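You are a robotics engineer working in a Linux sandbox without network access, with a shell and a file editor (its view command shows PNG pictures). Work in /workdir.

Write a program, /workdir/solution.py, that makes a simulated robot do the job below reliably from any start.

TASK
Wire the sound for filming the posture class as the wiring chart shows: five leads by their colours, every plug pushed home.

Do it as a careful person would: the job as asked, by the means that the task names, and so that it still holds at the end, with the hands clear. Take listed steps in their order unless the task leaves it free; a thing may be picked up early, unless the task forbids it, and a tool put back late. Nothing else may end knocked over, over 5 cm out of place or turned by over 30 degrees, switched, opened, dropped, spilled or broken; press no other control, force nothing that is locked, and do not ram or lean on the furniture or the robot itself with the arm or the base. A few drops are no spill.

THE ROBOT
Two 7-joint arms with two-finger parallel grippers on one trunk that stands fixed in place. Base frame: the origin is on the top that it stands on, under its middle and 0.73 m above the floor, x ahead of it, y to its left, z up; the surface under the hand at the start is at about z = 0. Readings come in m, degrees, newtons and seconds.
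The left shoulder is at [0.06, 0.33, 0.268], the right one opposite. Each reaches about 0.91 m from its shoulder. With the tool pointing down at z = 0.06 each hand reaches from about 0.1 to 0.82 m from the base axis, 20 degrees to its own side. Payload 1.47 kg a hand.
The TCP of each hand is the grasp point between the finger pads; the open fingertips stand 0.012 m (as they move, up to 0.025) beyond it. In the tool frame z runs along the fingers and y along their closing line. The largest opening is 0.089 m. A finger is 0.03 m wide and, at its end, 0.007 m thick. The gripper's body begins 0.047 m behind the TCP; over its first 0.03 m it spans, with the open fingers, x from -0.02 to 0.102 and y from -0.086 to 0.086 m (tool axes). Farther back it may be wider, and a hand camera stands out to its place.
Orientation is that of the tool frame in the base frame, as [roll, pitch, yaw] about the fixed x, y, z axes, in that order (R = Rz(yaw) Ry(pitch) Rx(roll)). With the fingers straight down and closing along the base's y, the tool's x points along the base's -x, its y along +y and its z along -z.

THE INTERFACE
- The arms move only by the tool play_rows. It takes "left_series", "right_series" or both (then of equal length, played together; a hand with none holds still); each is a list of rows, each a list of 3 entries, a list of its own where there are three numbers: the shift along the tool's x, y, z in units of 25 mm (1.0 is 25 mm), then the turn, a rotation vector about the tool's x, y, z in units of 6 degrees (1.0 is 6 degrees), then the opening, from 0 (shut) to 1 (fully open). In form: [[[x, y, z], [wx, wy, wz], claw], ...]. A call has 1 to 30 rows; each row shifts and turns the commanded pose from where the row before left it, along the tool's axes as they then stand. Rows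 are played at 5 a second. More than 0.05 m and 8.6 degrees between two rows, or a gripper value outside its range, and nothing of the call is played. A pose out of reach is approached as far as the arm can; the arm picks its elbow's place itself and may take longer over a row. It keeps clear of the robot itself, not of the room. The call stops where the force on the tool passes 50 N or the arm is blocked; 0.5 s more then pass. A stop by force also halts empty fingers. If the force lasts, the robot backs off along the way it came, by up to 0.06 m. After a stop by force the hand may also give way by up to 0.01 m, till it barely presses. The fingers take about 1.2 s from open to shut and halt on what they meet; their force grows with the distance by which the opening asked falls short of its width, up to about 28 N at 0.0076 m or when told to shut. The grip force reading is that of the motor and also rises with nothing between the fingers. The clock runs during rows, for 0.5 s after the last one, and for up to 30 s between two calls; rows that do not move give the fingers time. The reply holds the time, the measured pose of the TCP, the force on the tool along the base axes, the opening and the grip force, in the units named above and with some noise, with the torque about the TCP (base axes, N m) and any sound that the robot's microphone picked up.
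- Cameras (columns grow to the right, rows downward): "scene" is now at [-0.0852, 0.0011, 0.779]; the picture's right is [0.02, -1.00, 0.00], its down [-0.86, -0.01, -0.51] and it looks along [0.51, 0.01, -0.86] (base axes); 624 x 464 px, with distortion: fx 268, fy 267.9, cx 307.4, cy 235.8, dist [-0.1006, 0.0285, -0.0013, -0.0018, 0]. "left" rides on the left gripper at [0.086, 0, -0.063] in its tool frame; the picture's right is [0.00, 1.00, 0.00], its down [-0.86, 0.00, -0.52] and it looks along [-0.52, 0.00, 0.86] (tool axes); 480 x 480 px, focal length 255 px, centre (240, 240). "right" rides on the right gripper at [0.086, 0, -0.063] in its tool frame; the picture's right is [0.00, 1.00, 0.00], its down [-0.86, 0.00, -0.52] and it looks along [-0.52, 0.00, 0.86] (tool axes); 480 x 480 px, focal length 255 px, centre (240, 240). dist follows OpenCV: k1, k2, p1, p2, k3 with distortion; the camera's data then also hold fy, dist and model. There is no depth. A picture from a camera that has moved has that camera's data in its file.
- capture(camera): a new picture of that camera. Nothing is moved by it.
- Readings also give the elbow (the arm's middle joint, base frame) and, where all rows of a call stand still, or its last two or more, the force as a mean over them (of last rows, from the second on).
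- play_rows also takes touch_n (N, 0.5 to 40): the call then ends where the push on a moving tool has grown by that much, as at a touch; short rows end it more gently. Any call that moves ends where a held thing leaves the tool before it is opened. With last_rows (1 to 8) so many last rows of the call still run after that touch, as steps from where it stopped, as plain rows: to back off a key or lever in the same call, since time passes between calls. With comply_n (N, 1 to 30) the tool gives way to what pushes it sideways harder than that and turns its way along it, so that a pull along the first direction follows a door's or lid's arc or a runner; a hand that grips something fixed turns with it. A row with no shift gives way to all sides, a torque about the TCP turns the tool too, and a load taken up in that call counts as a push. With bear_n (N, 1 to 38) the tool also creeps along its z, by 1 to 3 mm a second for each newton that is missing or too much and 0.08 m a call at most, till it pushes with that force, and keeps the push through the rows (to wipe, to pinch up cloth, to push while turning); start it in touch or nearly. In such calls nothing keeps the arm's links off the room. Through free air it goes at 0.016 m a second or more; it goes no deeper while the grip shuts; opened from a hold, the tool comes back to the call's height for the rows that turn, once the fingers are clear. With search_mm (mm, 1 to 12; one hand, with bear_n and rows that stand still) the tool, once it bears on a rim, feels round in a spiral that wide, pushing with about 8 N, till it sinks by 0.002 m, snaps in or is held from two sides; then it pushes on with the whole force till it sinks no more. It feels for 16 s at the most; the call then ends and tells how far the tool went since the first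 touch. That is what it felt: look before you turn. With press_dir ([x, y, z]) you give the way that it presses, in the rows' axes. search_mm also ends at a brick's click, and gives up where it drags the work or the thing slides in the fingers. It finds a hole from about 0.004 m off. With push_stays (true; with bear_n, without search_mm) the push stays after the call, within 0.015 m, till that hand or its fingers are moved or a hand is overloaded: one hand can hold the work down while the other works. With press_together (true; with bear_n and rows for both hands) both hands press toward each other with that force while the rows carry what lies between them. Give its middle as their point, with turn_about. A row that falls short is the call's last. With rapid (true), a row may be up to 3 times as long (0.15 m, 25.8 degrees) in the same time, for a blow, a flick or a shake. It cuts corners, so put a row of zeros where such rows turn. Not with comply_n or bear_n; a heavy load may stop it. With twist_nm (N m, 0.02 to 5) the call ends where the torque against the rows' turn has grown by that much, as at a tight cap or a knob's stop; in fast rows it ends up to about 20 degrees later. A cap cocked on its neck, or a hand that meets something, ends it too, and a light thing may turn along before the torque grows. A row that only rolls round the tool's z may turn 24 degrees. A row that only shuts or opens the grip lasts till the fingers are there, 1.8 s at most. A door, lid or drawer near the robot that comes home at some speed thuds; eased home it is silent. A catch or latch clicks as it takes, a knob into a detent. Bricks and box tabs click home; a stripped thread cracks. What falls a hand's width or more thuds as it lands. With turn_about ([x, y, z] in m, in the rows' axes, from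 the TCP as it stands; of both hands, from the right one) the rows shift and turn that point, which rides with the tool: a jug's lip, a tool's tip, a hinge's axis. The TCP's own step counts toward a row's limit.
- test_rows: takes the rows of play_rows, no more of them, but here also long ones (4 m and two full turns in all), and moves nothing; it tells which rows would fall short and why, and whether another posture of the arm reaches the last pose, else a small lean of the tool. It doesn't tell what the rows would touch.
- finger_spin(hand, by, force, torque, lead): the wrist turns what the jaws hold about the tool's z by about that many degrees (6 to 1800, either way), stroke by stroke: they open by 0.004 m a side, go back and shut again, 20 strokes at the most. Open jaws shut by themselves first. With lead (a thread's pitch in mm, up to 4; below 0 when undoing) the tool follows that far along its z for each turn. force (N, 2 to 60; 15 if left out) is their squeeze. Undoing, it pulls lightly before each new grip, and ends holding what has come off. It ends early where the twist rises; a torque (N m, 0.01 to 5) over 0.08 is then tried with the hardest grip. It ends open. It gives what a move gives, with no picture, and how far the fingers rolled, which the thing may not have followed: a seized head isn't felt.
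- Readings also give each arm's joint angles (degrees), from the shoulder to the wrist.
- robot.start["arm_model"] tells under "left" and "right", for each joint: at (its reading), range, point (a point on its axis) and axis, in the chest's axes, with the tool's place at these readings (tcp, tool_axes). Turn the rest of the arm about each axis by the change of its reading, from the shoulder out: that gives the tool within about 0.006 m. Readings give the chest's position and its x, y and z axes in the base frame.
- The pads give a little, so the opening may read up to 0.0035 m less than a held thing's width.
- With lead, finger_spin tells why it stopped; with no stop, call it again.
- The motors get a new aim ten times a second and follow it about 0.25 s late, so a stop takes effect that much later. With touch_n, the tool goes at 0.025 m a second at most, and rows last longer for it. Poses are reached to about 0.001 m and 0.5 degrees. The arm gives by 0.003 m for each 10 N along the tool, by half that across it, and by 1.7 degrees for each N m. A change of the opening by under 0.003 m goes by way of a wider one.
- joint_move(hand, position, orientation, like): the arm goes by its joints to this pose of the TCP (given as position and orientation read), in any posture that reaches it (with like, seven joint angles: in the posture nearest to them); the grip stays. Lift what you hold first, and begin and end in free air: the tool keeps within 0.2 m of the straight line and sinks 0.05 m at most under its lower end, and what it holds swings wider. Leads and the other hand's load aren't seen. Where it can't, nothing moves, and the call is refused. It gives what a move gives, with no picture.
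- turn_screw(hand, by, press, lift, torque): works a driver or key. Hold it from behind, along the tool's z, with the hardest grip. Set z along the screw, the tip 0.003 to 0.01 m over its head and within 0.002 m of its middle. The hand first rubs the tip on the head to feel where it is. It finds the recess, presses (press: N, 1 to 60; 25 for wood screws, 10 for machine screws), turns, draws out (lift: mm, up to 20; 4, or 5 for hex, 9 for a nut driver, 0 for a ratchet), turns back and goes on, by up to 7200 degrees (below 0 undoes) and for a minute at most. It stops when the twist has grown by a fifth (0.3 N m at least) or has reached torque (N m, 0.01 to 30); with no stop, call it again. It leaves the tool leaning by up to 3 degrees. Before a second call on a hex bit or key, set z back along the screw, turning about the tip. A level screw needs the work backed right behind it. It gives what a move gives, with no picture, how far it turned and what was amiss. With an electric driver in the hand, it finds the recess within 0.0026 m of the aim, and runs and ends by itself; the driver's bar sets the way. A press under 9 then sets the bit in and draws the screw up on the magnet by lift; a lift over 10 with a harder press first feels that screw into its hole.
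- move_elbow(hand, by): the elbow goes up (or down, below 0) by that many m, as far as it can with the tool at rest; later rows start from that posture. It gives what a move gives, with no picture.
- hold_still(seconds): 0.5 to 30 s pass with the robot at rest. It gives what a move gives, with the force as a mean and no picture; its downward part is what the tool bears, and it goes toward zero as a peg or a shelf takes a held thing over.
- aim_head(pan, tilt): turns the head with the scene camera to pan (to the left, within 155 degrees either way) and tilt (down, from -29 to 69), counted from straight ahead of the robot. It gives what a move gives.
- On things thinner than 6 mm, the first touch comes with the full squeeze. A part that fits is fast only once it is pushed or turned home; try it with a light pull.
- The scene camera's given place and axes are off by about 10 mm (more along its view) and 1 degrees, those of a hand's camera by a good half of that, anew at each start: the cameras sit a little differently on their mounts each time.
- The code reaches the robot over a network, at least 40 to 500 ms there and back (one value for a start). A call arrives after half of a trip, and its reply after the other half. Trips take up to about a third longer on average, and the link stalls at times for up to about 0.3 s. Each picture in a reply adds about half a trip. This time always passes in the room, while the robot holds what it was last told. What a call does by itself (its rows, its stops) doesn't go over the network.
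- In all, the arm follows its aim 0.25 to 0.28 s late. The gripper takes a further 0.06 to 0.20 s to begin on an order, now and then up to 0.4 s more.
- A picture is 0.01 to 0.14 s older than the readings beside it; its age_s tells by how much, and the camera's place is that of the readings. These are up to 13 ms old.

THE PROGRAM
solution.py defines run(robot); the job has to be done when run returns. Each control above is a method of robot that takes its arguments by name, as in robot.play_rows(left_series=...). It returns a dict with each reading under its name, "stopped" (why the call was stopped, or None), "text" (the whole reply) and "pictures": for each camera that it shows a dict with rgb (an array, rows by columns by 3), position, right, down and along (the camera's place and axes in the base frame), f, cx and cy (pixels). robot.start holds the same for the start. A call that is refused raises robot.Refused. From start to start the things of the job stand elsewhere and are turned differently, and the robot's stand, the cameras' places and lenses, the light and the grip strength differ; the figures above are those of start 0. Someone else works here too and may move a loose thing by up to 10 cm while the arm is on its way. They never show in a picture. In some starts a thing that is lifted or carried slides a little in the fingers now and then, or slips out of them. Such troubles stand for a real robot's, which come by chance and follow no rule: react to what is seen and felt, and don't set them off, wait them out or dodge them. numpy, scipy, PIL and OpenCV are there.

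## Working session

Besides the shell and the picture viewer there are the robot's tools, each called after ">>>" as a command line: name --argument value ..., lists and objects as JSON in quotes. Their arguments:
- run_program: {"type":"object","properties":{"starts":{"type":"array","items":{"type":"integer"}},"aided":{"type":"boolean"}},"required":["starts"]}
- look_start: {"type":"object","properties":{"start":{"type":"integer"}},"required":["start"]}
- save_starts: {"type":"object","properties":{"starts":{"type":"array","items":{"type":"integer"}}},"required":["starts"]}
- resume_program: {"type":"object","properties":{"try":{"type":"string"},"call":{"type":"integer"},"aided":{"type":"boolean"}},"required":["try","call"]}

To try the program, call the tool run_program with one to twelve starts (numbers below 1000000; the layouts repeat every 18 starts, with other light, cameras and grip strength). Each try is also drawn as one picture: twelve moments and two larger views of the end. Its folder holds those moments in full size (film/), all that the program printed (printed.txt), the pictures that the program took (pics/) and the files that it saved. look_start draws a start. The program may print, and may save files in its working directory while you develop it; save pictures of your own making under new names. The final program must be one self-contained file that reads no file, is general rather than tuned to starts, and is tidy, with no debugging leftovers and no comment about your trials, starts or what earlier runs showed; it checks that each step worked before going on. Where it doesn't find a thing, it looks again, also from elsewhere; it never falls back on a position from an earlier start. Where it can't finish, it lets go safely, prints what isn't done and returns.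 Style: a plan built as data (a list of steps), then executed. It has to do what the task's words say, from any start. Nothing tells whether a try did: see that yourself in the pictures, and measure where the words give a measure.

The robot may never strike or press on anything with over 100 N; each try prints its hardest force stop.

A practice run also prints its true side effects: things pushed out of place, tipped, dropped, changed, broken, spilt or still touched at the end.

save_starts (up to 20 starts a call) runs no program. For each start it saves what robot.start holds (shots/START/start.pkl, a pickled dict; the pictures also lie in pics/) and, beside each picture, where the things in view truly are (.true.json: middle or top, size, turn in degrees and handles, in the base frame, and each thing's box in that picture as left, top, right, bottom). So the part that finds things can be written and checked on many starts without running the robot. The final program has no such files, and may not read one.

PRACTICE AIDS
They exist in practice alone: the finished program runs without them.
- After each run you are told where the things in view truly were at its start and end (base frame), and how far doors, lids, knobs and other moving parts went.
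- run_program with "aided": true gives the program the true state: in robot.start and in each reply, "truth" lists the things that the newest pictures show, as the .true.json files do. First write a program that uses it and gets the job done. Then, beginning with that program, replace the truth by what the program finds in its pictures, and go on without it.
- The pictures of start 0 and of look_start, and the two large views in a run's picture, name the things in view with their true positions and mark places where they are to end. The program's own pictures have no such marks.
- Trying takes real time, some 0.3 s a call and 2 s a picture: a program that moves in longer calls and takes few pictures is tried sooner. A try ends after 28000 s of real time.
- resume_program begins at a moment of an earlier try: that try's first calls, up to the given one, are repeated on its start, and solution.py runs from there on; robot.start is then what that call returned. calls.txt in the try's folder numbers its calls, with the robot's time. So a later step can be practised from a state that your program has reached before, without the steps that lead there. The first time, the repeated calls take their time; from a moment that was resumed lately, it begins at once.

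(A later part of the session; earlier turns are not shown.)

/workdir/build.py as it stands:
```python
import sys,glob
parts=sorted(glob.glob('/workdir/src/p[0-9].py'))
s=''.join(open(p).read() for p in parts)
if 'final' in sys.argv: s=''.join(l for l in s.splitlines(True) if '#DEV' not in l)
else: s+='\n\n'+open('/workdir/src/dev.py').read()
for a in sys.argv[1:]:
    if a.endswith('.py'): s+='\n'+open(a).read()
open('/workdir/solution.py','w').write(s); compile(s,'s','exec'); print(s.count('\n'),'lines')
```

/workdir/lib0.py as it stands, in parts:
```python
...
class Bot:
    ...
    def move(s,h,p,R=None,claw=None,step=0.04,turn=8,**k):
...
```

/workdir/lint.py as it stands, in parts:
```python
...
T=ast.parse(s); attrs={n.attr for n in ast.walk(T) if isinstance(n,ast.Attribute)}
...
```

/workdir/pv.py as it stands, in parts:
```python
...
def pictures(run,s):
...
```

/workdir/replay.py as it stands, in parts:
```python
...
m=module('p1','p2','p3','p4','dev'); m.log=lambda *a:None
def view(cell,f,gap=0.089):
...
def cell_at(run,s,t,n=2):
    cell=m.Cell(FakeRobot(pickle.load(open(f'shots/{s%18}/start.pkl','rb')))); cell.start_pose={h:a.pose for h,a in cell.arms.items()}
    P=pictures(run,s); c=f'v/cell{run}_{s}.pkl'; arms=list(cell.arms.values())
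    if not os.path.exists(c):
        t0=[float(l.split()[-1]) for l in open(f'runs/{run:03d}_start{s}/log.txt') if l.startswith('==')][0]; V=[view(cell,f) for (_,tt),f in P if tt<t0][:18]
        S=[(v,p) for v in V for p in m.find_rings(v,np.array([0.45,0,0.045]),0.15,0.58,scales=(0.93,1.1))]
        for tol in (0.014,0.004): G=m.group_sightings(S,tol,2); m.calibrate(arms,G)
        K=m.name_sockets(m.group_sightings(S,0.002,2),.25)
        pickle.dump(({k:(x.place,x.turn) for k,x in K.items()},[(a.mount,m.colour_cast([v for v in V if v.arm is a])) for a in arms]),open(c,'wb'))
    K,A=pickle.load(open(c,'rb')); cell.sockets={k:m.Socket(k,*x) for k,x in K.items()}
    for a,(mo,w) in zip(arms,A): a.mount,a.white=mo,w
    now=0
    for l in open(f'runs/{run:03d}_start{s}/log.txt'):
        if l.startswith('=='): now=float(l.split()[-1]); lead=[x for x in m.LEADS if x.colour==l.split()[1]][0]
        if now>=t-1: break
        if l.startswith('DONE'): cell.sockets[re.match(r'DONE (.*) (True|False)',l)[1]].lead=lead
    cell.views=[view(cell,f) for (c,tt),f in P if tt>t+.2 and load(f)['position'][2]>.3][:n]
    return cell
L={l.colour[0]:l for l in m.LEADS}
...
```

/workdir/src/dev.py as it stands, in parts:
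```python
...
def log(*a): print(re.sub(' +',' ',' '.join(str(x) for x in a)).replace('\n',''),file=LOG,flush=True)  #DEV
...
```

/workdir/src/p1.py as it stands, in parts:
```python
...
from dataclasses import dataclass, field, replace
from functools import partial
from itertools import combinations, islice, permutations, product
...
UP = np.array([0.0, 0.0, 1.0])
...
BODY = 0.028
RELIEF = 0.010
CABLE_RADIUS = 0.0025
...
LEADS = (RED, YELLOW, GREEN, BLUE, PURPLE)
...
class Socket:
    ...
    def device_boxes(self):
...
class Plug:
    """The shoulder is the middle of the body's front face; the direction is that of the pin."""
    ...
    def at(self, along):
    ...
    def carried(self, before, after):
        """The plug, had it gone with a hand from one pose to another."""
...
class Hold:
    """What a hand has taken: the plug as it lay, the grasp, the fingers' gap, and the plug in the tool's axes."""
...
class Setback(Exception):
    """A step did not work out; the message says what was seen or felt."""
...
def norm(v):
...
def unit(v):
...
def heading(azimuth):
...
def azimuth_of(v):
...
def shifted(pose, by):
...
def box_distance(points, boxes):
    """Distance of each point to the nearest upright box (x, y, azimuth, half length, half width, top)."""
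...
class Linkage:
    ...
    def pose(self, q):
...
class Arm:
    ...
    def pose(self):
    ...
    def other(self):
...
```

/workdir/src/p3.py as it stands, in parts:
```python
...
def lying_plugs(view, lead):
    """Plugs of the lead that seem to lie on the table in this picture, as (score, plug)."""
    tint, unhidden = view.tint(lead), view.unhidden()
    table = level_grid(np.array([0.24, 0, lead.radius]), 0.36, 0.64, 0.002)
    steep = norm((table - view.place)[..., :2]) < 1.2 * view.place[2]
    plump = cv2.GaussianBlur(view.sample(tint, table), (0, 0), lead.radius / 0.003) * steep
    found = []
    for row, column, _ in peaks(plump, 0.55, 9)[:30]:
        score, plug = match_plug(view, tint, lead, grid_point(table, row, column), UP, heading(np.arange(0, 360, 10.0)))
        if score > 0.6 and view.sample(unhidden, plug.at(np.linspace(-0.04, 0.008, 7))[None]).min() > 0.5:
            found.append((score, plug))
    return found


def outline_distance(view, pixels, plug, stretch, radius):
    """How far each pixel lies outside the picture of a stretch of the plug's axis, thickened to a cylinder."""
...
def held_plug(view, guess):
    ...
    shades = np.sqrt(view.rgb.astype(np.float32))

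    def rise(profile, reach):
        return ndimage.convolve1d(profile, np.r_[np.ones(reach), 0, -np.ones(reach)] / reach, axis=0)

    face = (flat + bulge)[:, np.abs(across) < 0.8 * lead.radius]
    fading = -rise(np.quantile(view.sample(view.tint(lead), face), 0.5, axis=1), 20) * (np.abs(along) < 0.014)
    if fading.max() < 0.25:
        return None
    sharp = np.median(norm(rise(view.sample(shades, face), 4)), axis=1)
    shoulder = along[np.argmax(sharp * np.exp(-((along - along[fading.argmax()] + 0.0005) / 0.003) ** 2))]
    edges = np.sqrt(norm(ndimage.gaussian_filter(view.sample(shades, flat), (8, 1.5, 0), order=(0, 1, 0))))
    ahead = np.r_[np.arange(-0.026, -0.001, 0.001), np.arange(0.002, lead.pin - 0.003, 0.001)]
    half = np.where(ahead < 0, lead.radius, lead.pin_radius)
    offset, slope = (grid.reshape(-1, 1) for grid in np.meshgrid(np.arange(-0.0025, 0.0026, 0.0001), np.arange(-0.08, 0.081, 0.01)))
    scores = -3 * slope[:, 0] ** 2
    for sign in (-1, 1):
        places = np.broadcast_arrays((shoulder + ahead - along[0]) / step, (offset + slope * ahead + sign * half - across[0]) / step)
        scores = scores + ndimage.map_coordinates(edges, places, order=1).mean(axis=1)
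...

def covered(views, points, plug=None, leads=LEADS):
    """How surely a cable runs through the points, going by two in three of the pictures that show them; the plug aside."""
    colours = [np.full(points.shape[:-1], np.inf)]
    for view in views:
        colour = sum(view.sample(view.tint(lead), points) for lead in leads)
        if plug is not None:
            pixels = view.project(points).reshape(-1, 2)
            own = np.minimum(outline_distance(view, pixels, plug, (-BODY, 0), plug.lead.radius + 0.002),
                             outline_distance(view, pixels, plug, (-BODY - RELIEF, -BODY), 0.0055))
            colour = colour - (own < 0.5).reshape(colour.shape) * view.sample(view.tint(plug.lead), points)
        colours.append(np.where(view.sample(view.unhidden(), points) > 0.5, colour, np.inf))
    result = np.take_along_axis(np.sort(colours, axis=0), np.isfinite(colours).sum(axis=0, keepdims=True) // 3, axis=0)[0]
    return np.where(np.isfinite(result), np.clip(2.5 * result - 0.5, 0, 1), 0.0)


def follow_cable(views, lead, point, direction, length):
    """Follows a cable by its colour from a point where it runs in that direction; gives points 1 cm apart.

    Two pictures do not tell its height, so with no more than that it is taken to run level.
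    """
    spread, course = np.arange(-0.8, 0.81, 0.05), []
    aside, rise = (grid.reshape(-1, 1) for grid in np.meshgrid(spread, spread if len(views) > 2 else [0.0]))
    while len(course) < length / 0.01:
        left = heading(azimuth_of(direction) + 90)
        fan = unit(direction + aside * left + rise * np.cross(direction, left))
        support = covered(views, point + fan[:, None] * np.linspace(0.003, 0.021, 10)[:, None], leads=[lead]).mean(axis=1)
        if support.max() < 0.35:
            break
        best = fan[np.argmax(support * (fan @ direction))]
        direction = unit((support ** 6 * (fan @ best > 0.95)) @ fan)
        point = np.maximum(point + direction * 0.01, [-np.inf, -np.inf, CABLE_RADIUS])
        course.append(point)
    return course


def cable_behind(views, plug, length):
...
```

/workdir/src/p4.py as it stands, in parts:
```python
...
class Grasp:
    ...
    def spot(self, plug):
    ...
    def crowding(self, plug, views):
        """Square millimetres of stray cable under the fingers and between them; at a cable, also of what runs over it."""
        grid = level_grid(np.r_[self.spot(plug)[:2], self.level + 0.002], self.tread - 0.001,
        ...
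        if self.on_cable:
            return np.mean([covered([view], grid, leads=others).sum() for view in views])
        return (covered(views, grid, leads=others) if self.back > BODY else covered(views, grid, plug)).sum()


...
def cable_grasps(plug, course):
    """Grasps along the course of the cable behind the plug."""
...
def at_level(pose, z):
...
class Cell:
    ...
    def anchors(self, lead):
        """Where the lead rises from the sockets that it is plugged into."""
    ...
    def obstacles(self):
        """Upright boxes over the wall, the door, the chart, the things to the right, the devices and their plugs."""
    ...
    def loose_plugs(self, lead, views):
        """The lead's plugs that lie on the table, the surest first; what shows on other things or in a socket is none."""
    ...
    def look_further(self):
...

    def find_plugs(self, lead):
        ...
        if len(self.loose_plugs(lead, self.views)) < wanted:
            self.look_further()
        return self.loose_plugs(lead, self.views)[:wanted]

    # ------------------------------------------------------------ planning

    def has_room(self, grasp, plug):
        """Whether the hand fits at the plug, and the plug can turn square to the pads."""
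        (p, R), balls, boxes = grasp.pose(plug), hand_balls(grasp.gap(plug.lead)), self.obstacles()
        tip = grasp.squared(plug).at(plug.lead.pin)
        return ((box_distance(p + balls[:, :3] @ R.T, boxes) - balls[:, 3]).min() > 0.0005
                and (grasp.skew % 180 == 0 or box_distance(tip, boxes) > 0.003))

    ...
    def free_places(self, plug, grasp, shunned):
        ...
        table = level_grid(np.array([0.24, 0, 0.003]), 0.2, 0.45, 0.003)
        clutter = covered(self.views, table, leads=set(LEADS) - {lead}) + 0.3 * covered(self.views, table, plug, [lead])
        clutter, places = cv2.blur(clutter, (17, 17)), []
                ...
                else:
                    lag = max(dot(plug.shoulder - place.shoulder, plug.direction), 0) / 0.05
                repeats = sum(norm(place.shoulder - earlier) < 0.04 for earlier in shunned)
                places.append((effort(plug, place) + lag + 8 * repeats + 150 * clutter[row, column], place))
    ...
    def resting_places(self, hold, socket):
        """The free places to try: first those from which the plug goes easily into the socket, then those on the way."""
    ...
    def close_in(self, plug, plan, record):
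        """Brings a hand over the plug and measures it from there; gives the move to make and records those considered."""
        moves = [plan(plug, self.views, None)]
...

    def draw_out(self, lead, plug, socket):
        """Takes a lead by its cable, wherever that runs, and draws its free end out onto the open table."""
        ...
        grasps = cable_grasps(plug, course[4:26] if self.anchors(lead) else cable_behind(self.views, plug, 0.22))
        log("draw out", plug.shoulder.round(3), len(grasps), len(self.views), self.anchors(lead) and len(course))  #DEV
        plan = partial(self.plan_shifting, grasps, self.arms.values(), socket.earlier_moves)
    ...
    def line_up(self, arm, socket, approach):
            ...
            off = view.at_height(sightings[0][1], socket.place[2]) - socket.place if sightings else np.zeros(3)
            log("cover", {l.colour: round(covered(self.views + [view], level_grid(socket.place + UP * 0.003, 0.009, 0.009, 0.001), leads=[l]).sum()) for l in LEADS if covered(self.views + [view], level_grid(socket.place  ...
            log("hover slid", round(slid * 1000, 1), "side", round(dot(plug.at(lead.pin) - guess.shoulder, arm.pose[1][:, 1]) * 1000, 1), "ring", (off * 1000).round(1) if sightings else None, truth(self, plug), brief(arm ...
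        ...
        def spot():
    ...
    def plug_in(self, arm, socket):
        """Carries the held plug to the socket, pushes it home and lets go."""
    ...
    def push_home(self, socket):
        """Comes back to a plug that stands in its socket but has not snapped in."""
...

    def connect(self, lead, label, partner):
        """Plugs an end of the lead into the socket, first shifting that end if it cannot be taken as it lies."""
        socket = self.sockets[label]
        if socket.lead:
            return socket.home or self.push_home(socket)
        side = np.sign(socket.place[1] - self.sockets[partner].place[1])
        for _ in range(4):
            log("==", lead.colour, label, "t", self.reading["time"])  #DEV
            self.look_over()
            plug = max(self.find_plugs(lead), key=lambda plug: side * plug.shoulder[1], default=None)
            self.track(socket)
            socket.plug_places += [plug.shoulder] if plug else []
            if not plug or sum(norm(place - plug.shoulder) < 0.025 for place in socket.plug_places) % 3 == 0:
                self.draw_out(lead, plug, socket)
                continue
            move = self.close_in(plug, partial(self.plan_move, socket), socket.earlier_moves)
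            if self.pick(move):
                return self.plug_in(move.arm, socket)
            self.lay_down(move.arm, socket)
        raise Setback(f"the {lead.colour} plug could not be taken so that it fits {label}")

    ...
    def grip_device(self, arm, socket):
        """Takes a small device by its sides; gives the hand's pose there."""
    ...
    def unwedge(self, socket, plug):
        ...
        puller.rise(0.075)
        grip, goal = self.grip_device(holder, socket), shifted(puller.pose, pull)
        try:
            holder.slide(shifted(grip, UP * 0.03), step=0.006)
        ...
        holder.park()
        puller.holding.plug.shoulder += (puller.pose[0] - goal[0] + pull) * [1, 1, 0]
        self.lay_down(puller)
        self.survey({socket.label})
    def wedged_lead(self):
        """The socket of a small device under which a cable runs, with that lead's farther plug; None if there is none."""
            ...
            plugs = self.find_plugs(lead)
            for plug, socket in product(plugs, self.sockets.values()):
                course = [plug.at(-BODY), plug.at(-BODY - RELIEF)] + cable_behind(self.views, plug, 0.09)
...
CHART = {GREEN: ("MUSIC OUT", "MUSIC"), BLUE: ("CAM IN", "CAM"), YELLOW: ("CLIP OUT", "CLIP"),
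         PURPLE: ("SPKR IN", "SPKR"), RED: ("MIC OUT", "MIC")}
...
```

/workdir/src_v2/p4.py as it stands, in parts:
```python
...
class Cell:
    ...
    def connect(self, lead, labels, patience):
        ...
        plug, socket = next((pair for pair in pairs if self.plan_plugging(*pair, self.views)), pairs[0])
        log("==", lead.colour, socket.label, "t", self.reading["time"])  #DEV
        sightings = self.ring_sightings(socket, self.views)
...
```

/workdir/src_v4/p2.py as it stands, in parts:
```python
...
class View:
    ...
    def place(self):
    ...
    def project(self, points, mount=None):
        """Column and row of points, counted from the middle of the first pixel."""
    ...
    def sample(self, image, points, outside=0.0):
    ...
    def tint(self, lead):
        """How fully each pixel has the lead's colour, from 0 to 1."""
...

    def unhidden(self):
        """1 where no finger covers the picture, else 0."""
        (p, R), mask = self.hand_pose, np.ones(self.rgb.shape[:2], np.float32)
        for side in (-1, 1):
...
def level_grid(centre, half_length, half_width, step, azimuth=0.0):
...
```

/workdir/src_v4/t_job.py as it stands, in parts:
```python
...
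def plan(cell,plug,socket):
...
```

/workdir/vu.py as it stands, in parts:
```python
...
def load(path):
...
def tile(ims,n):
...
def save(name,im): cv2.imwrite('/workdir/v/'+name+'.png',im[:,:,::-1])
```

```bash
cd /workdir && cat > ed.py <<'E'
def sub(path, old, new):
    s=open(path).read(); assert s.count(old)==1, (s.count(old), old[:70]); open(path,'w').write(s.replace(old,new))
def between(path, a, b, new):
    s=open(path).read(); i=s.index(a); j=s.index(b,i); open(path,'w').write(s[:i]+new+s[j:])
p1,p2,p3,p4=('src/p%d.py'%i for i in (1,2,3,4))
E
python3 - <<'E'
from ed import *
sub(p4,'gives the move to make and records those considered.','gives the move to make, which it also records.')
between(p4,'''        self.look_further()
        if self.anchors(lead):''','''        log("draw out"''','''        self.look_further()
        course = cable_behind(self.views, plug, 0.22) if plug else []
        if len(course) < 8 and self.anchors(lead):
            from_socket = follow_cable(self.views, lead, self.anchors(lead)[0], UP, lead.length)
            if len(from_socket) > 16:
                end, course = from_socket[-1], from_socket[10:-4][::-1][:22]
                plug = Plug(lead, np.r_[end[:2], lead.radius], heading(azimuth_of(end - course[0])))
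        if not course:
            raise Setback(f"the free end of the {lead.colour} lead cannot be made out")
        grasps = cable_grasps(plug, course)
''')
sub(p4,'len(self.views), self.anchors(lead) and len(course))','len(self.views), len(course))')
sub(p4,'''        grip, goal = self.grip_device(holder, socket), shifted(puller.pose, pull)
''','''        grip, start, goal = self.grip_device(holder, socket), puller.pose, shifted(puller.pose, pull)
''')
sub(p4,'''        puller.holding.plug.shoulder += (puller.pose[0] - goal[0] + pull) * [1, 1, 0]
''','''        puller.holding.plug = puller.holding.plug.carried(at_level(start, 0), at_level(puller.pose, 0))
''')
between(p4,'''            for plug, socket in product(plugs, self.sockets.values()):''','''        return None

    def free_leads''','''            for plug in plugs:
                course = [plug.at(-BODY), plug.at(-BODY - RELIEF)] + cable_behind(self.views, plug, 0.09)
                onward = course[-1] + heading(azimuth_of(course[-1] - course[-2])) * np.arange(0, 0.115 - 0.01 * len(course), 0.005)[:, None]
                for socket in self.sockets.values():
                    if not socket.on_mixer and box_distance(onward, socket.device_boxes()[:1]).min() == 0:
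                        return socket, max(plugs, key=lambda other: norm(other.shoulder - socket.place))
''')
between(p4,'    def connect(self','        side = np.sign(socket','''    def connect(self, lead, label, partner):
        """Sees to it that a plug of the lead is home in the socket."""
        socket = self.sockets[label]
        if not socket.lead:
            self.plug_in(self.fetch(lead, socket, self.sockets[partner]), socket)
        elif not socket.home:
            self.push_home(socket)
        if not socket.home:
            raise Setback(f"the {lead.colour} plug has not snapped into {label}")

    def fetch(self, lead, socket, partner):
        """Takes the lead's end for the socket, first shifting it if it cannot be taken as it lies; gives the arm that has it.

        An end that is not seen, or still lies where two tries failed, is drawn out by its cable.
        """
''')
sub(p4,'self.sockets[partner].place[1])','partner.place[1])')
sub(p4,'log("==", lead.colour, label, "t"','log("==", lead.colour, socket.label, "t"')
sub(p4,'                return self.plug_in(move.arm, socket)\n','                return move.arm\n')
sub(p4,'so that it fits {label}")','so that it fits {socket.label}")')
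E
python3 build.py && python3 lint.py | grep -v "unused local" | tail -3
cat > t24.py <<'E'
from replay import *
for run,s in [(23,s) for s in (1,4,5,6,7,8,9,10,11,12,14,16)]+[(18,s) for s in (2,3,13)]+[(17,0)]:
    try: cell=cell_at(run,s,0)
    except Exception as e: print(run,s,repr(e)); continue
    P=pictures(run,s); V=[view(cell,f) for (c,tt),f in P if abs(load(f)['position'][2]-.38)<.01 and abs(load(f)['position'][0]-.25)<.02][:2]
    cell.views=V; cell.looks=lambda st:[]; t=time.time()
    w=cell.wedged_lead(); print(s,w and (w[0].label,w[1].lead.colour,w[1].shoulder.round(3)),[len(cell.loose_plugs(l,V)) for l in m.LEADS],[[len(m.cable_behind(V,p,.22)) for p in cell.loose_plugs(l,V)] for l in m.LEADS],'%.1f'%(time.time()-t),flush=True)
E
timeout 560 python3 t24.py 2>&1 | tail -20
```

```text
1841 lines
unused globals {'run'}
foreign attrs on self/arm/cell/socket: set()
1 None [2, 2, 2, 2, 2] [[22, 22], [5, 22], [3, 22], [1, 22], [22, 1]] 2.6
4 None [2, 2, 2, 2, 2] [[22, 22], [22, 22], [22, 22], [1, 22], [22, 10]] 2.7
5 None [2, 2, 1, 2, 2] [[11, 22], [22, 22], [22], [22, 22], [6, 22]] 3.2
6 ('CLIP OUT', 'purple', array([ 0.275, -0.219,  0.008])) [2, 2, 2, 2, 2] [[22, 22], [22, 22], [22, 22], [22, 22], [3, 6]] 2.8
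7 None [2, 2, 1, 2, 2] [[21, 22], [20, 16], [16], [22, 22], [22, 7]] 2.5
8 None [2, 2, 1, 2, 2] [[22, 22], [22, 22], [0], [22, 22], [18, 22]] 3.0
9 None [2, 2, 2, 2, 2] [[22, 22], [22, 22], [22, 12], [22, 22], [21, 6]] 2.9
10 None [2, 1, 2, 2, 2] [[22, 22], [22], [17, 21], [22, 22], [22, 8]] 2.5
11 None [2, 2, 2, 1, 2] [[22, 22], [16, 15], [16, 7], [22], [22, 22]] 2.6
12 None [2, 2, 2, 2, 2] [[22, 22], [22, 22], [22, 22], [22, 22], [22, 22]] 3.1
14 None [2, 2, 2, 2, 2] [[22, 22], [22, 22], [15, 22], [1, 22], [22, 22]] 3.0
16 ('CAM IN', 'green', array([0.359, 0.15 , 0.006])) [2, 2, 2, 2, 2] [[21, 22], [22, 22], [17, 1], [19, 13], [14, 22]] 2.2
2 None [2, 2, 2, 2, 2] [[22, 22], [22, 22], [16, 5], [22, 22], [8, 22]] 2.7
3 None [2, 2, 2, 2, 2] [[22, 22], [22, 22], [22, 2], [14, 21], [9, 22]] 2.9
13 None [2, 2, 2, 2, 2] [[22, 22], [22, 13], [22, 22], [22, 22], [22, 19]] 2.7
0 None [2, 2, 2, 2, 2] [[22, 22], [22, 22], [22, 22], [22, 22], [17, 22]] 3.1
```

```bash
cd /workdir && cat > t28.py <<'E'
from replay import *
ims=[]
for s,t,t1,c,lab in ((16,850,875,'y','CLIP'),(7,1349,1400,'p','SPKR'),(7,1410,1460,'p','SPKR')):
    cell=cell_at(23,s,t); P=pictures(23,s); lead=L[c]
    sel=[(tt,f) for (cc,tt),f in P if t+.3<tt<t1 and load(f)['position'][2]>.25]
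    V=cell.views=[view(cell,f) for tt,f in sel]; print(s,t,[(tt,v.place.round(2).tolist()) for (tt,f),v in zip(sel,V)])
    if len(V)<3: continue
    cell.look_further=lambda:None
    for ld in m.LEADS:
        if cell.anchors(ld):
            t0=time.time(); C=m.follow_cable(V,ld,cell.anchors(ld)[0],m.UP,ld.length); print('  ',ld.colour,len(C),len(C) and C[-1].round(3),'%.1f'%(time.time()-t0))
            if ld==lead: course=C
    for v in V[:4]:
        im=v.rgb.copy()
        for p in course: cv2.circle(im,tuple(v.project(p).round().astype(int)),1,(255,0,0),-1)
        ims.append(im)
    pl=cell.loose_plugs(lead,V); print('  plugs',[(p.shoulder.round(3),len(m.cable_behind(V,p,.22))) for p in pl])
    class Stop(Exception): pass
    def ci(plug,plan,rec):
        mv=plan(plug,V,None); print('  move',mv.arm.name,mv.grasp,mv.grasp.spot(plug).round(3),mv.cost,plug.shoulder.round(3),m.azimuth_of(plug.direction))
        t0=time.time(); R=cell.resting_places(m.Hold(plug,mv.grasp,0,None),cell.sockets[lab]); print('  rest',[(x.shoulder[:2].round(3).tolist(),round(m.azimuth_of(x.direction)),mv.grasp.spot(x)[:2].round(3).tolist()) for x in R[:3]],len(R),'%.1fs'%(time.time()-t0)); raise Stop
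    cell.close_in=ci
    for p in pl[:1]+[None]:
        try: cell.draw_out(lead,p,cell.sockets[lab])
        except (Stop,m.Setback) as e: print('  ',repr(e))
save('a',tile(ims,4))
E
timeout 560 python3 t28.py 2>&1 | cut -c1-420 | tail -40
```

```text
16 850 [(859.4, [0.25, 0.22, 0.38]), (864.5, [0.25, -0.21, 0.38])]
7 1349 [(1359.2, [0.25, 0.21, 0.38]), (1363.1, [0.26, -0.21, 0.37]), (1366.9, [0.39, -0.3, 0.37]), (1368.4, [0.31, -0.46, 0.35]), (1376.1, [0.17, -0.06, 0.32]), (1377.7, [0.37, -0.04, 0.33]), (1383.6, [0.38, 0.3, 0.38]), (1385.2, [0.3, 0.46, 0.36]), (1392.2, [0.16, 0.06, 0.33]), (1393.8, [0.36, 0.04, 0.34])]
   red 13 [ 0.459 -0.06   0.067] 0.4
   yellow 3 [0.403 0.151 0.098] 0.2
   green 13 [ 0.39  -0.049  0.191] 0.3
   blue 45 [ 0.696 -0.127  0.002] 0.7
   purple 27 [ 0.388 -0.301  0.364] 0.6
  plugs [(array([0.334, 0.043, 0.008]), 22)]
  move left G(76,180,0,0)C z1 [ 0.329 -0.034  0.002] 4.443859928902846 [0.334 0.043 0.008] 80.0
  rest [([0.319, 0.04], 80, [0.314, -0.037]), ([0.337, 0.04], 80, [0.332, -0.037]), ([0.319, 0.013], 80, [0.314, -0.064])] 425 6.7s
   Stop()
  move right G(38,0,0,0)C z232 [ 0.403 -0.336  0.002] 6.8976292125819425 [ 0.388 -0.301  0.008] 115.60440098831712
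  rest [([0.333, -0.311], 91, [0.332, -0.349]), ([0.323, -0.151], 116, [0.338, -0.186]), ([0.342, -0.313], 66, [0.325, -0.347])] 425 4.8s
   Stop()
7 1410 [(1416.1, [0.26, -0.21, 0.37]), (1420.6, [0.25, 0.21, 0.38]), (1424.7, [0.38, 0.3, 0.38]), (1426.2, [0.3, 0.46, 0.36]), (1434.0, [0.16, 0.06, 0.33]), (1435.6, [0.36, 0.04, 0.34]), (1441.5, [0.39, -0.3, 0.37]), (1443.1, [0.31, -0.46, 0.35]), (1451.8, [0.17, -0.06, 0.32]), (1453.4, [0.37, -0.04, 0.33])]
   red 23 [ 0.35  -0.008  0.019] 0.4
   yellow 3 [0.403 0.152 0.098] 0.2
   green 13 [ 0.395 -0.053  0.195] 0.3
   blue 45 [ 0.696 -0.126  0.002] 0.6
   purple 27 [ 0.388 -0.301  0.364] 0.5
  plugs [(array([0.336, 0.043, 0.008]), 22)]
  move left G(76,180,0,0)C z1 [ 0.329 -0.033  0.002] 4.502590028991225 [0.336 0.043 0.008] 80.0
  rest [([0.337, 0.04], 80, [0.331, -0.036]), ([0.319, 0.04], 80, [0.313, -0.036]), ([0.337, 0.013], 80, [0.331, -0.063])] 425 6.5s
   Stop()
  move right G(44,0,0,0)C z219 [ 0.405 -0.342  0.002] 7.003185470310862 [ 0.388 -0.301  0.008] 115.35976296046901
  rest [([0.333, -0.311], 90, [0.331, -0.355]), ([0.342, -0.313], 65, [0.322, -0.352]), ([0.333, -0.284], 90, [0.331, -0.328])] 425 4.5s
   Stop()
```

View /workdir/v/a.png

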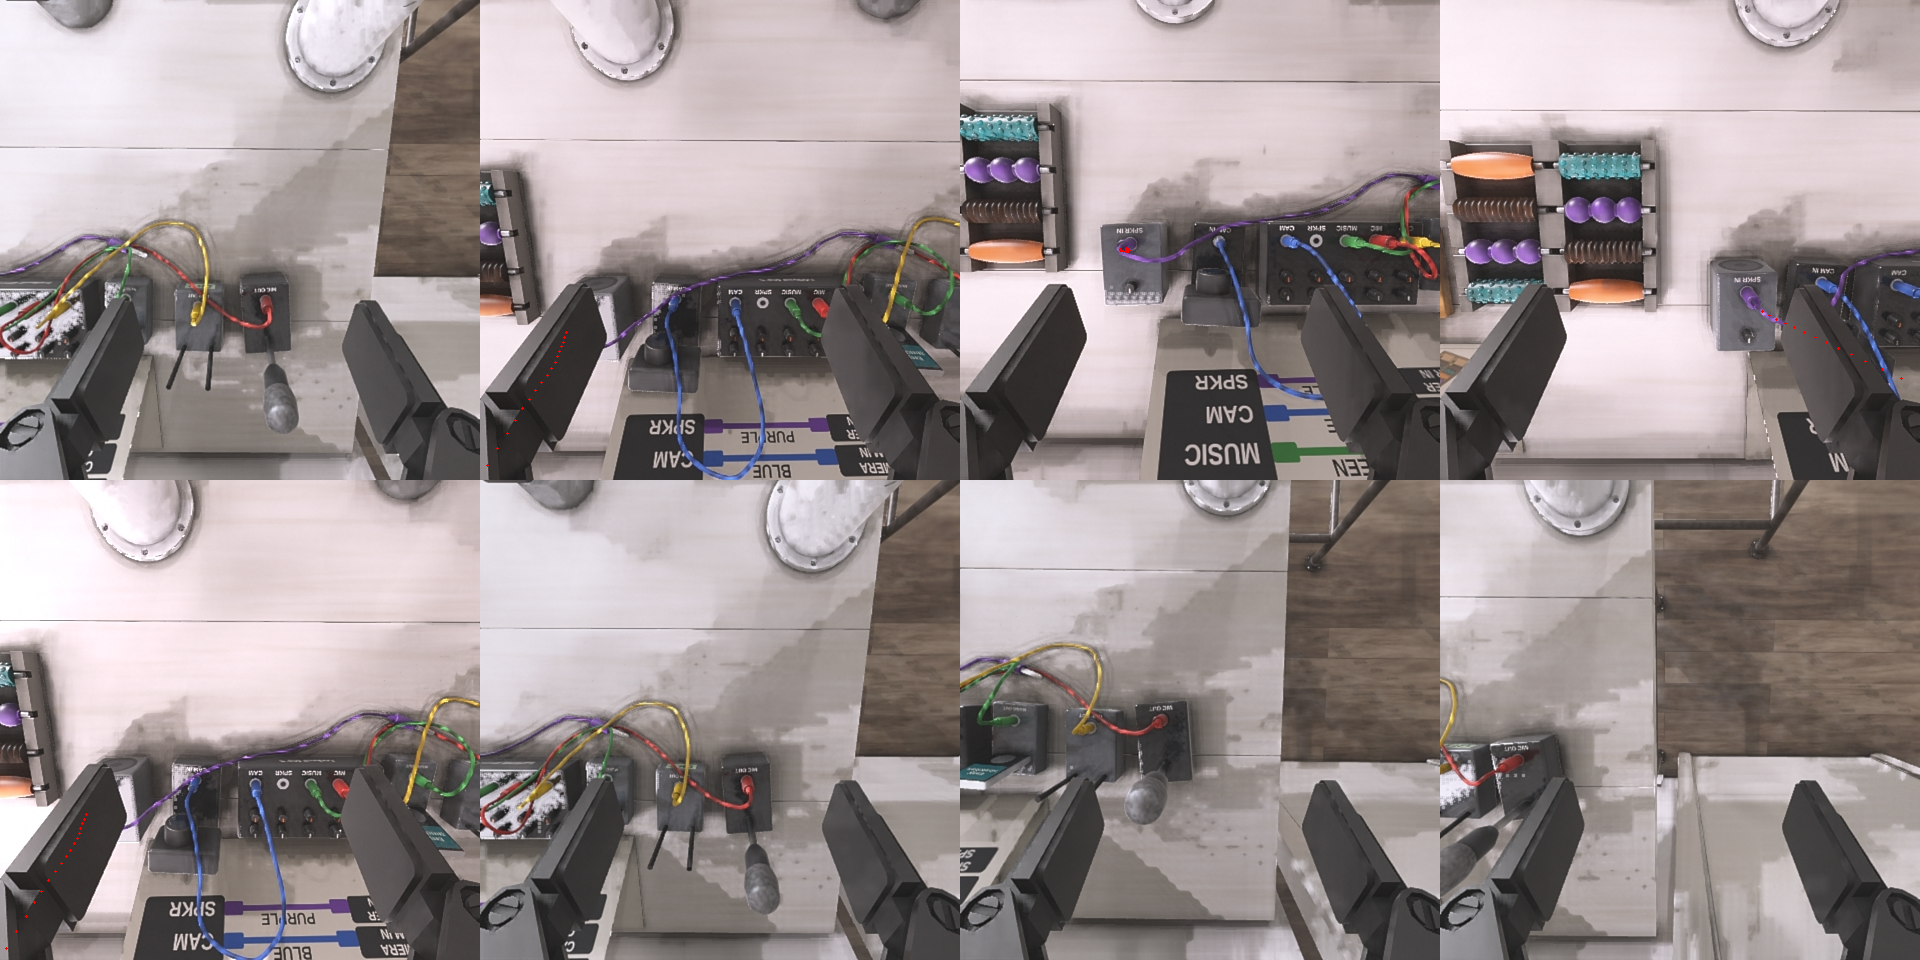

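```bash
cd /workdir && python3 - <<'E'
from ed import *
between(p3,'def covered(','def follow_cable(','''def colouring(views, points, leads, plug=None):
    """For each picture: how surely the points have the colour of these leads, the plug aside; NaN where they are hidden."""
    layers = np.full((len(views), *points.shape[:-1]), np.nan, np.float32)
    for layer, view in zip(layers, views):
        colour = sum(view.sample(view.tint(lead), points) for lead in leads)
        if plug is not None:
            pixels = view.project(points).reshape(-1, 2)
            own = np.minimum(outline_distance(view, pixels, plug, (-BODY, 0), plug.lead.radius + 0.002),
                             outline_distance(view, pixels, plug, (-BODY - RELIEF, -BODY), 0.0055))
            colour = colour - (own < 0.5).reshape(colour.shape) * view.sample(view.tint(plug.lead), points)
        np.copyto(layer, np.clip(2.5 * colour - 0.5, 0, 1), where=view.sample(view.unhidden(), points) > 0.5)
    return layers


def covered(views, points, leads, plug=None):
    """How surely a cable runs through the points, going by two in three of the pictures that show them."""
    layers = colouring(views, points, leads, plug)
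    shown = np.isfinite(layers).sum(axis=0)
    if not views:
        return shown
    return np.where(shown > len(views) // 4, np.take_along_axis(np.sort(layers, axis=0), shown[None] // 3, axis=0)[0], 0.0)


def overhung(views, points, leads):
    """The share of the pictures in which a cable lies on the points or hangs before them."""
    layers = colouring(views, points, leads)
    return np.nansum(layers, axis=0) / np.maximum(np.isfinite(layers).sum(axis=0), 1)


''')
sub(p3,'[:, None], leads=[lead]).mean(axis=1)','[:, None], [lead]).mean(axis=1)')
sub(p4,'''            return np.mean([covered([view], grid, leads=others).sum() for view in views])
        return (covered(views, grid, leads=others) if self.back > BODY else covered(views, grid, plug)).sum()''','''            return overhung(views, grid, others).sum()
        return (covered(views, grid, others) if self.back > BODY else covered(views, grid, LEADS, plug)).sum()''')
sub(p4,'clutter = covered(self.views, table, leads=set(LEADS) - {lead}) + 0.3 * covered(self.views, table, plug, [lead])','clutter = overhung(self.views, table, set(LEADS) - {lead}) + 0.3 * covered(self.views, table, [lead], plug)')
sub(p4,'repeats = sum(norm(place.shoulder - earlier) < 0.04 for earlier in shunned)','repeats = sum(np.exp(-(norm(place.shoulder - earlier) / 0.06) ** 2) for earlier in shunned)')
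between(p4,'''        if len(course) < 8 and self.anchors(lead):''','''        grasps = cable_grasps(plug, course)''','''        if len(course) < 8:
            plug, course = self.free_end(lead, socket)
''')
sub(p4,'''    # ------------------------------------------------------------ planning
''','''    def free_end(self, lead, socket):
        """For a plug that does not lie plain to see: a stand-in for it at the lead's far end, and the cable from there."""
        self.look_further()
        plane, points = level_grid(np.array([self.sockets["MUSIC"].place[0] - 0.12, 0, 0]), 0.24, 0.48, 0.003), []
        for layer in (plane + UP * z for z in np.arange(CABLE_RADIUS, 0.1, 0.005)):
            points += list(layer[covered(self.views, layer, [lead]) > 0.8])
        anchor = (self.anchors(lead) or [socket.place * [1, -10, 1]])[0]
        points = [point for point in points if box_distance(point, self.obstacles()) > 0]
        for point in sorted(points, key=lambda point: -norm(point - anchor))[:200:10]:
            course = max((follow_cable(self.views, lead, point, unit(heading(azimuth) + UP * rise), 0.25)
                          for azimuth, rise in product(range(0, 360, 60), (0, 1.5))), key=len)
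            if len(course) > 8:
                return Plug(lead, np.r_[point[:2], lead.radius], heading(azimuth_of(point - course[4]))), course[3:]
        raise Setback(f"the free end of the {lead.colour} lead cannot be made out")

    # ------------------------------------------------------------ planning
''')
s=open(p4).read(); import re
s=s.replace(', leads=[l]).sum()',', [l]).sum()'); open(p4,'w').write(s)
sub(p2,'''    def unhidden(self):
        """1 where no finger covers the picture, else 0."""
''','''    @cached_property
    def unhidden(self):
        """1 where no finger covers the picture, else 0."""
''')
for p in (p2,p3,p4): s=open(p).read(); open(p,'w').write(s.replace('.unhidden()','.unhidden'))
sub(p1,'import partial','import cached_property, partial')
E
grep -n "covered(" src/p*.py | cut -c1-140; python3 build.py && python3 lint.py | grep -v "unused local" | tail -3
python3 - <<'E'
s=open('/workdir/t28.py').read()
i=s.index("    for ld in m.LEADS:"); j=s.index("    for v in V[:4]")
s=s[:i]+"    t0=time.time(); pp,course=cell.free_end(lead,cell.sockets[lab]); print('  end',pp.shoulder.round(3),m.azimuth_of(pp.direction),len(course),course[0].round(3),course[-1].round(3),'%.1f'%(time.time()-t0)); cell.sockets[lab].plug_places=[pp.shoulder]*3\n"+s[j:]
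s=s.replace("((16,850,875,'y','CLIP'),(7,1349,1400,'p','SPKR'),(7,1410,1460,'p','SPKR'))","eval(sys.argv[1])").replace("print(s,t,[(tt,v.place.round(2).tolist()) for (tt,f),v in zip(sel,V)])","print(s,t,len(V))")
open('/workdir/t28.py','w').write(s)
E
python3 - <<'E'
from pv import *
for s in (16,10,14,8):
    P=pictures(23,s); T=[tt for (c,tt),f in P if load(f)['position'][2]>.2]
    runs=[];cur=[T[0]]
    for t in T[1:]:
        if t-cur[-1]<16: cur.append(t)
        else: runs.append(cur); cur=[t]
    print(s,[(r[0],r[-1],len(r)) for r in runs if len(r)>7])
E
```

```text
src/p3.py:139:def covered(views, points, leads, plug=None):
src/p3.py:164:        support = covered(views, point + fan[:, None] * np.linspace(0.003, 0.021, 10)[:, None], [lead]).mean(axis=1)
src/p4.py:70:        return (covered(views, grid, others) if self.back > BODY else covered(views, grid, LEADS, plug)).sum()
src/p4.py:354:            points += list(layer[covered(self.views, layer, [lead]) > 0.8])
src/p4.py:440:        clutter = overhung(self.views, table, set(LEADS) - {lead}) + 0.3 * covered(self.views, table, [lead], plug)
src/p4.py:593:            log("cover", {l.colour: round(covered(self.views + [view], level_grid(socket.place + UP * 0.003, 0.009, 0.009, 0.0
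1866 lines
unused globals {'run'}
foreign attrs on self/arm/cell/socket: set()
16 [(3.4, 77.8, 12), (115.5, 194.5, 14), (396.9, 527.9, 20), (859.4, 1040.1, 24), (1098.4, 1167.2, 12), (1255.7, 1338.4, 14), (1633.4, 1698.0, 12), (1783.7, 1908.2, 21)]
10 [(2.6, 109.9, 20), (445.6, 550.6, 20), (827.7, 929.3, 19), (1231.9, 1287.6, 12), (1332.5, 1396.3, 14)]
14 [(2.9, 125.8, 24), (201.4, 260.7, 12), (302.7, 362.0, 12), (1542.0, 1601.5, 12)]
8 [(4.2, 116.8, 20), (294.0, 395.6, 19), (439.2, 547.4, 20), (884.0, 998.9, 20), (1076.9, 1196.8, 21)]
```

```bash
cd /workdir && python3 - <<'E'
from ed import *
sub(p4,'''    def free_end(self, lead, socket):
        """For a plug that does not lie plain to see: a stand-in for it at the lead's far end, and the cable from there."""
        self.look_further()
''','''    def free_end(self, lead, partner):
        """For a plug that does not lie plain to see: a stand-in, as far as may be from the other end's socket, and its cable."""
''')
sub(p4,'''        anchor = (self.anchors(lead) or [socket.place * [1, -10, 1]])[0]
        points = [point for point in points if box_distance(point, self.obstacles()) > 0]
        for point in sorted(points, key=lambda point: -norm(point - anchor))[:200:10]:''','''        things = self.obstacles()
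        points = [point for point in points if box_distance(point, things) > 0]
        for point in sorted(points, key=lambda point: -norm(point - partner.place))[:200:10]:''')
sub(p4,'def draw_out(self, lead, plug, socket):','def draw_out(self, lead, plug, socket, partner):')
sub(p4,'self.free_end(lead, socket)','self.free_end(lead, partner)')
sub(p4,'self.draw_out(lead, plug, socket)','self.draw_out(lead, plug, socket, partner)')
s=open('t28.py').read()
s=s.replace("cell.free_end(lead,cell.sockets[lab])","cell.free_end(lead,PA)").replace("cell.draw_out(lead,p,cell.sockets[lab])","cell.draw_out(lead,p,cell.sockets[lab],PA)").replace("lead=L[c]\n","lead=L[c]; PA=[cell.sockets[l] for l in m.CHART[lead] if l!=lab][0]\n").replace("[2]>.25]","[2]>.2]").replace("V[:4]","V[:4]")
open('t28.py','w').write(s)
E
grep -E "^==" runs/023_start16/log.txt | tr '\n' ';' | cut -c1-900; echo; timeout 560 python3 t28.py "((7,1349,1400,'p','SPKR'),(16,882.5,1000,'y','CLIP'),(10,1328,1400,'r','MIC'))" 2>&1 | cut -c1-300 | tail -40
```

```text
== green MUSIC OUT t 162.0;== green MUSIC OUT t 227.8;== green MUSIC t 335.3;== green MUSIC t 391.4;== green MUSIC t 422.0;== blue CAM IN t 456.7;== blue CAM IN t 576.6;== blue CAM t 654.4;== yellow CLIP OUT t 739.4;== yellow CLIP t 850.0;== yellow CLIP t 882.5;== purple SPKR IN t 913.9;== purple SPKR IN t 1088.5;== purple SPKR t 1246.0;== red MIC OUT t 1423.3;== red MIC OUT t 1470.5;== red MIC t 1628.0;== green MUSIC t 1795.7;

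7 1349 10
  end [0.331 0.03  0.008] 83.46864447535961 22 [ 0.325 -0.009  0.006] [ 0.389 -0.203  0.023] 1.7
  plugs [(array([0.334, 0.043, 0.008]), 22)]
  move left G(76,180,0,0)C z1 [ 0.329 -0.034  0.002] 4.449115206903642 [0.334 0.043 0.008] 80.0
  rest [([0.337, -0.23], 80, [0.332, -0.307]), ([0.319, -0.284], 80, [0.314, -0.361]), ([0.337, -0.257], 80, [0.332, -0.334])] 425 5.5s
   Stop()
  move left G(68,180,0,0)C z1 [ 0.331 -0.038  0.002] 4.289378272832785 [0.331 0.03  0.008] 83.46864447535961
  rest [([0.336, -0.23], 83, [0.336, -0.298]), ([0.336, -0.284], 83, [0.336, -0.352]), ([0.336, -0.311], 83, [0.336, -0.379])] 425 6.2s
   Stop()
16 882.5 16
  end [ 0.374 -0.138  0.006] -115.30027440983632 11 [ 0.387 -0.112  0.104] [ 0.405 -0.032  0.15 ] 3.4
  plugs [(array([ 0.333, -0.118,  0.006]), 0), (array([ 0.34 , -0.116,  0.006]), 0), (array([ 0.343, -0.123,  0.006]), 0), (array([0.45 , 0.264, 0.006]), 0), (array([ 0.374, -0.144,  0.006]), 0), (array([0.473, 0.078, 0.006]), 0), (array([ 0.399, -0.124,  0.006]), 0)]
  move left G(77,0,0,0)C z108 [ 0.404 -0.067  0.002] 5.520978240595984 [ 0.374 -0.138  0.006] -115.30027440983632
  rest [([0.315, -0.022], -35, [0.251, 0.02]), ([0.315, 0.266], -90, [0.312, 0.343]), ([0.315, 0.293], -90, [0.312, 0.37])] 425 15.8s
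   Stop()
  move left G(77,0,0,0)C z108 [ 0.404 -0.067  0.002] 5.520978240595984 [ 0.374 -0.138  0.006] -115.30027440983632
  rest [([0.315, -0.022], -35, [0.251, 0.02]), ([0.315, 0.266], -90, [0.312, 0.343]), ([0.315, 0.293], -90, [0.312, 0.37])] 425 14.8s
   Stop()
10 1328 14
  end [ 0.308 -0.192  0.008] -102.89141482807887 22 [ 0.318 -0.157  0.007] [0.383 0.039 0.011] 3.4
  plugs [(array([ 0.316, -0.194,  0.008]), 22), (array([0.566, 0.294, 0.008]), 0)]
  move left G(57,0,0,0)C z1 [ 0.32  -0.137  0.002] 3.948770595631426 [ 0.316 -0.194  0.008] -90.00000000000001
  rest [([0.315, -0.031], -90, [0.319, 0.026]), ([0.333, -0.004], -90, [0.337, 0.053]), ([0.297, -0.031], -90, [0.301, 0.026])] 425 10.8s
   Stop()
  move left G(46,0,0,0)C z1 [ 0.319 -0.147  0.002] 3.7712408819213756 [ 0.308 -0.192  0.008] -102.89141482807887
  rest [([0.256, -0.081], -53, [0.229, -0.044]), ([0.31, -0.084], -103, [0.32, -0.04]), ([0.274, -0.081], -53, [0.247, -0.044])] 425 7.9s
   Stop()
```

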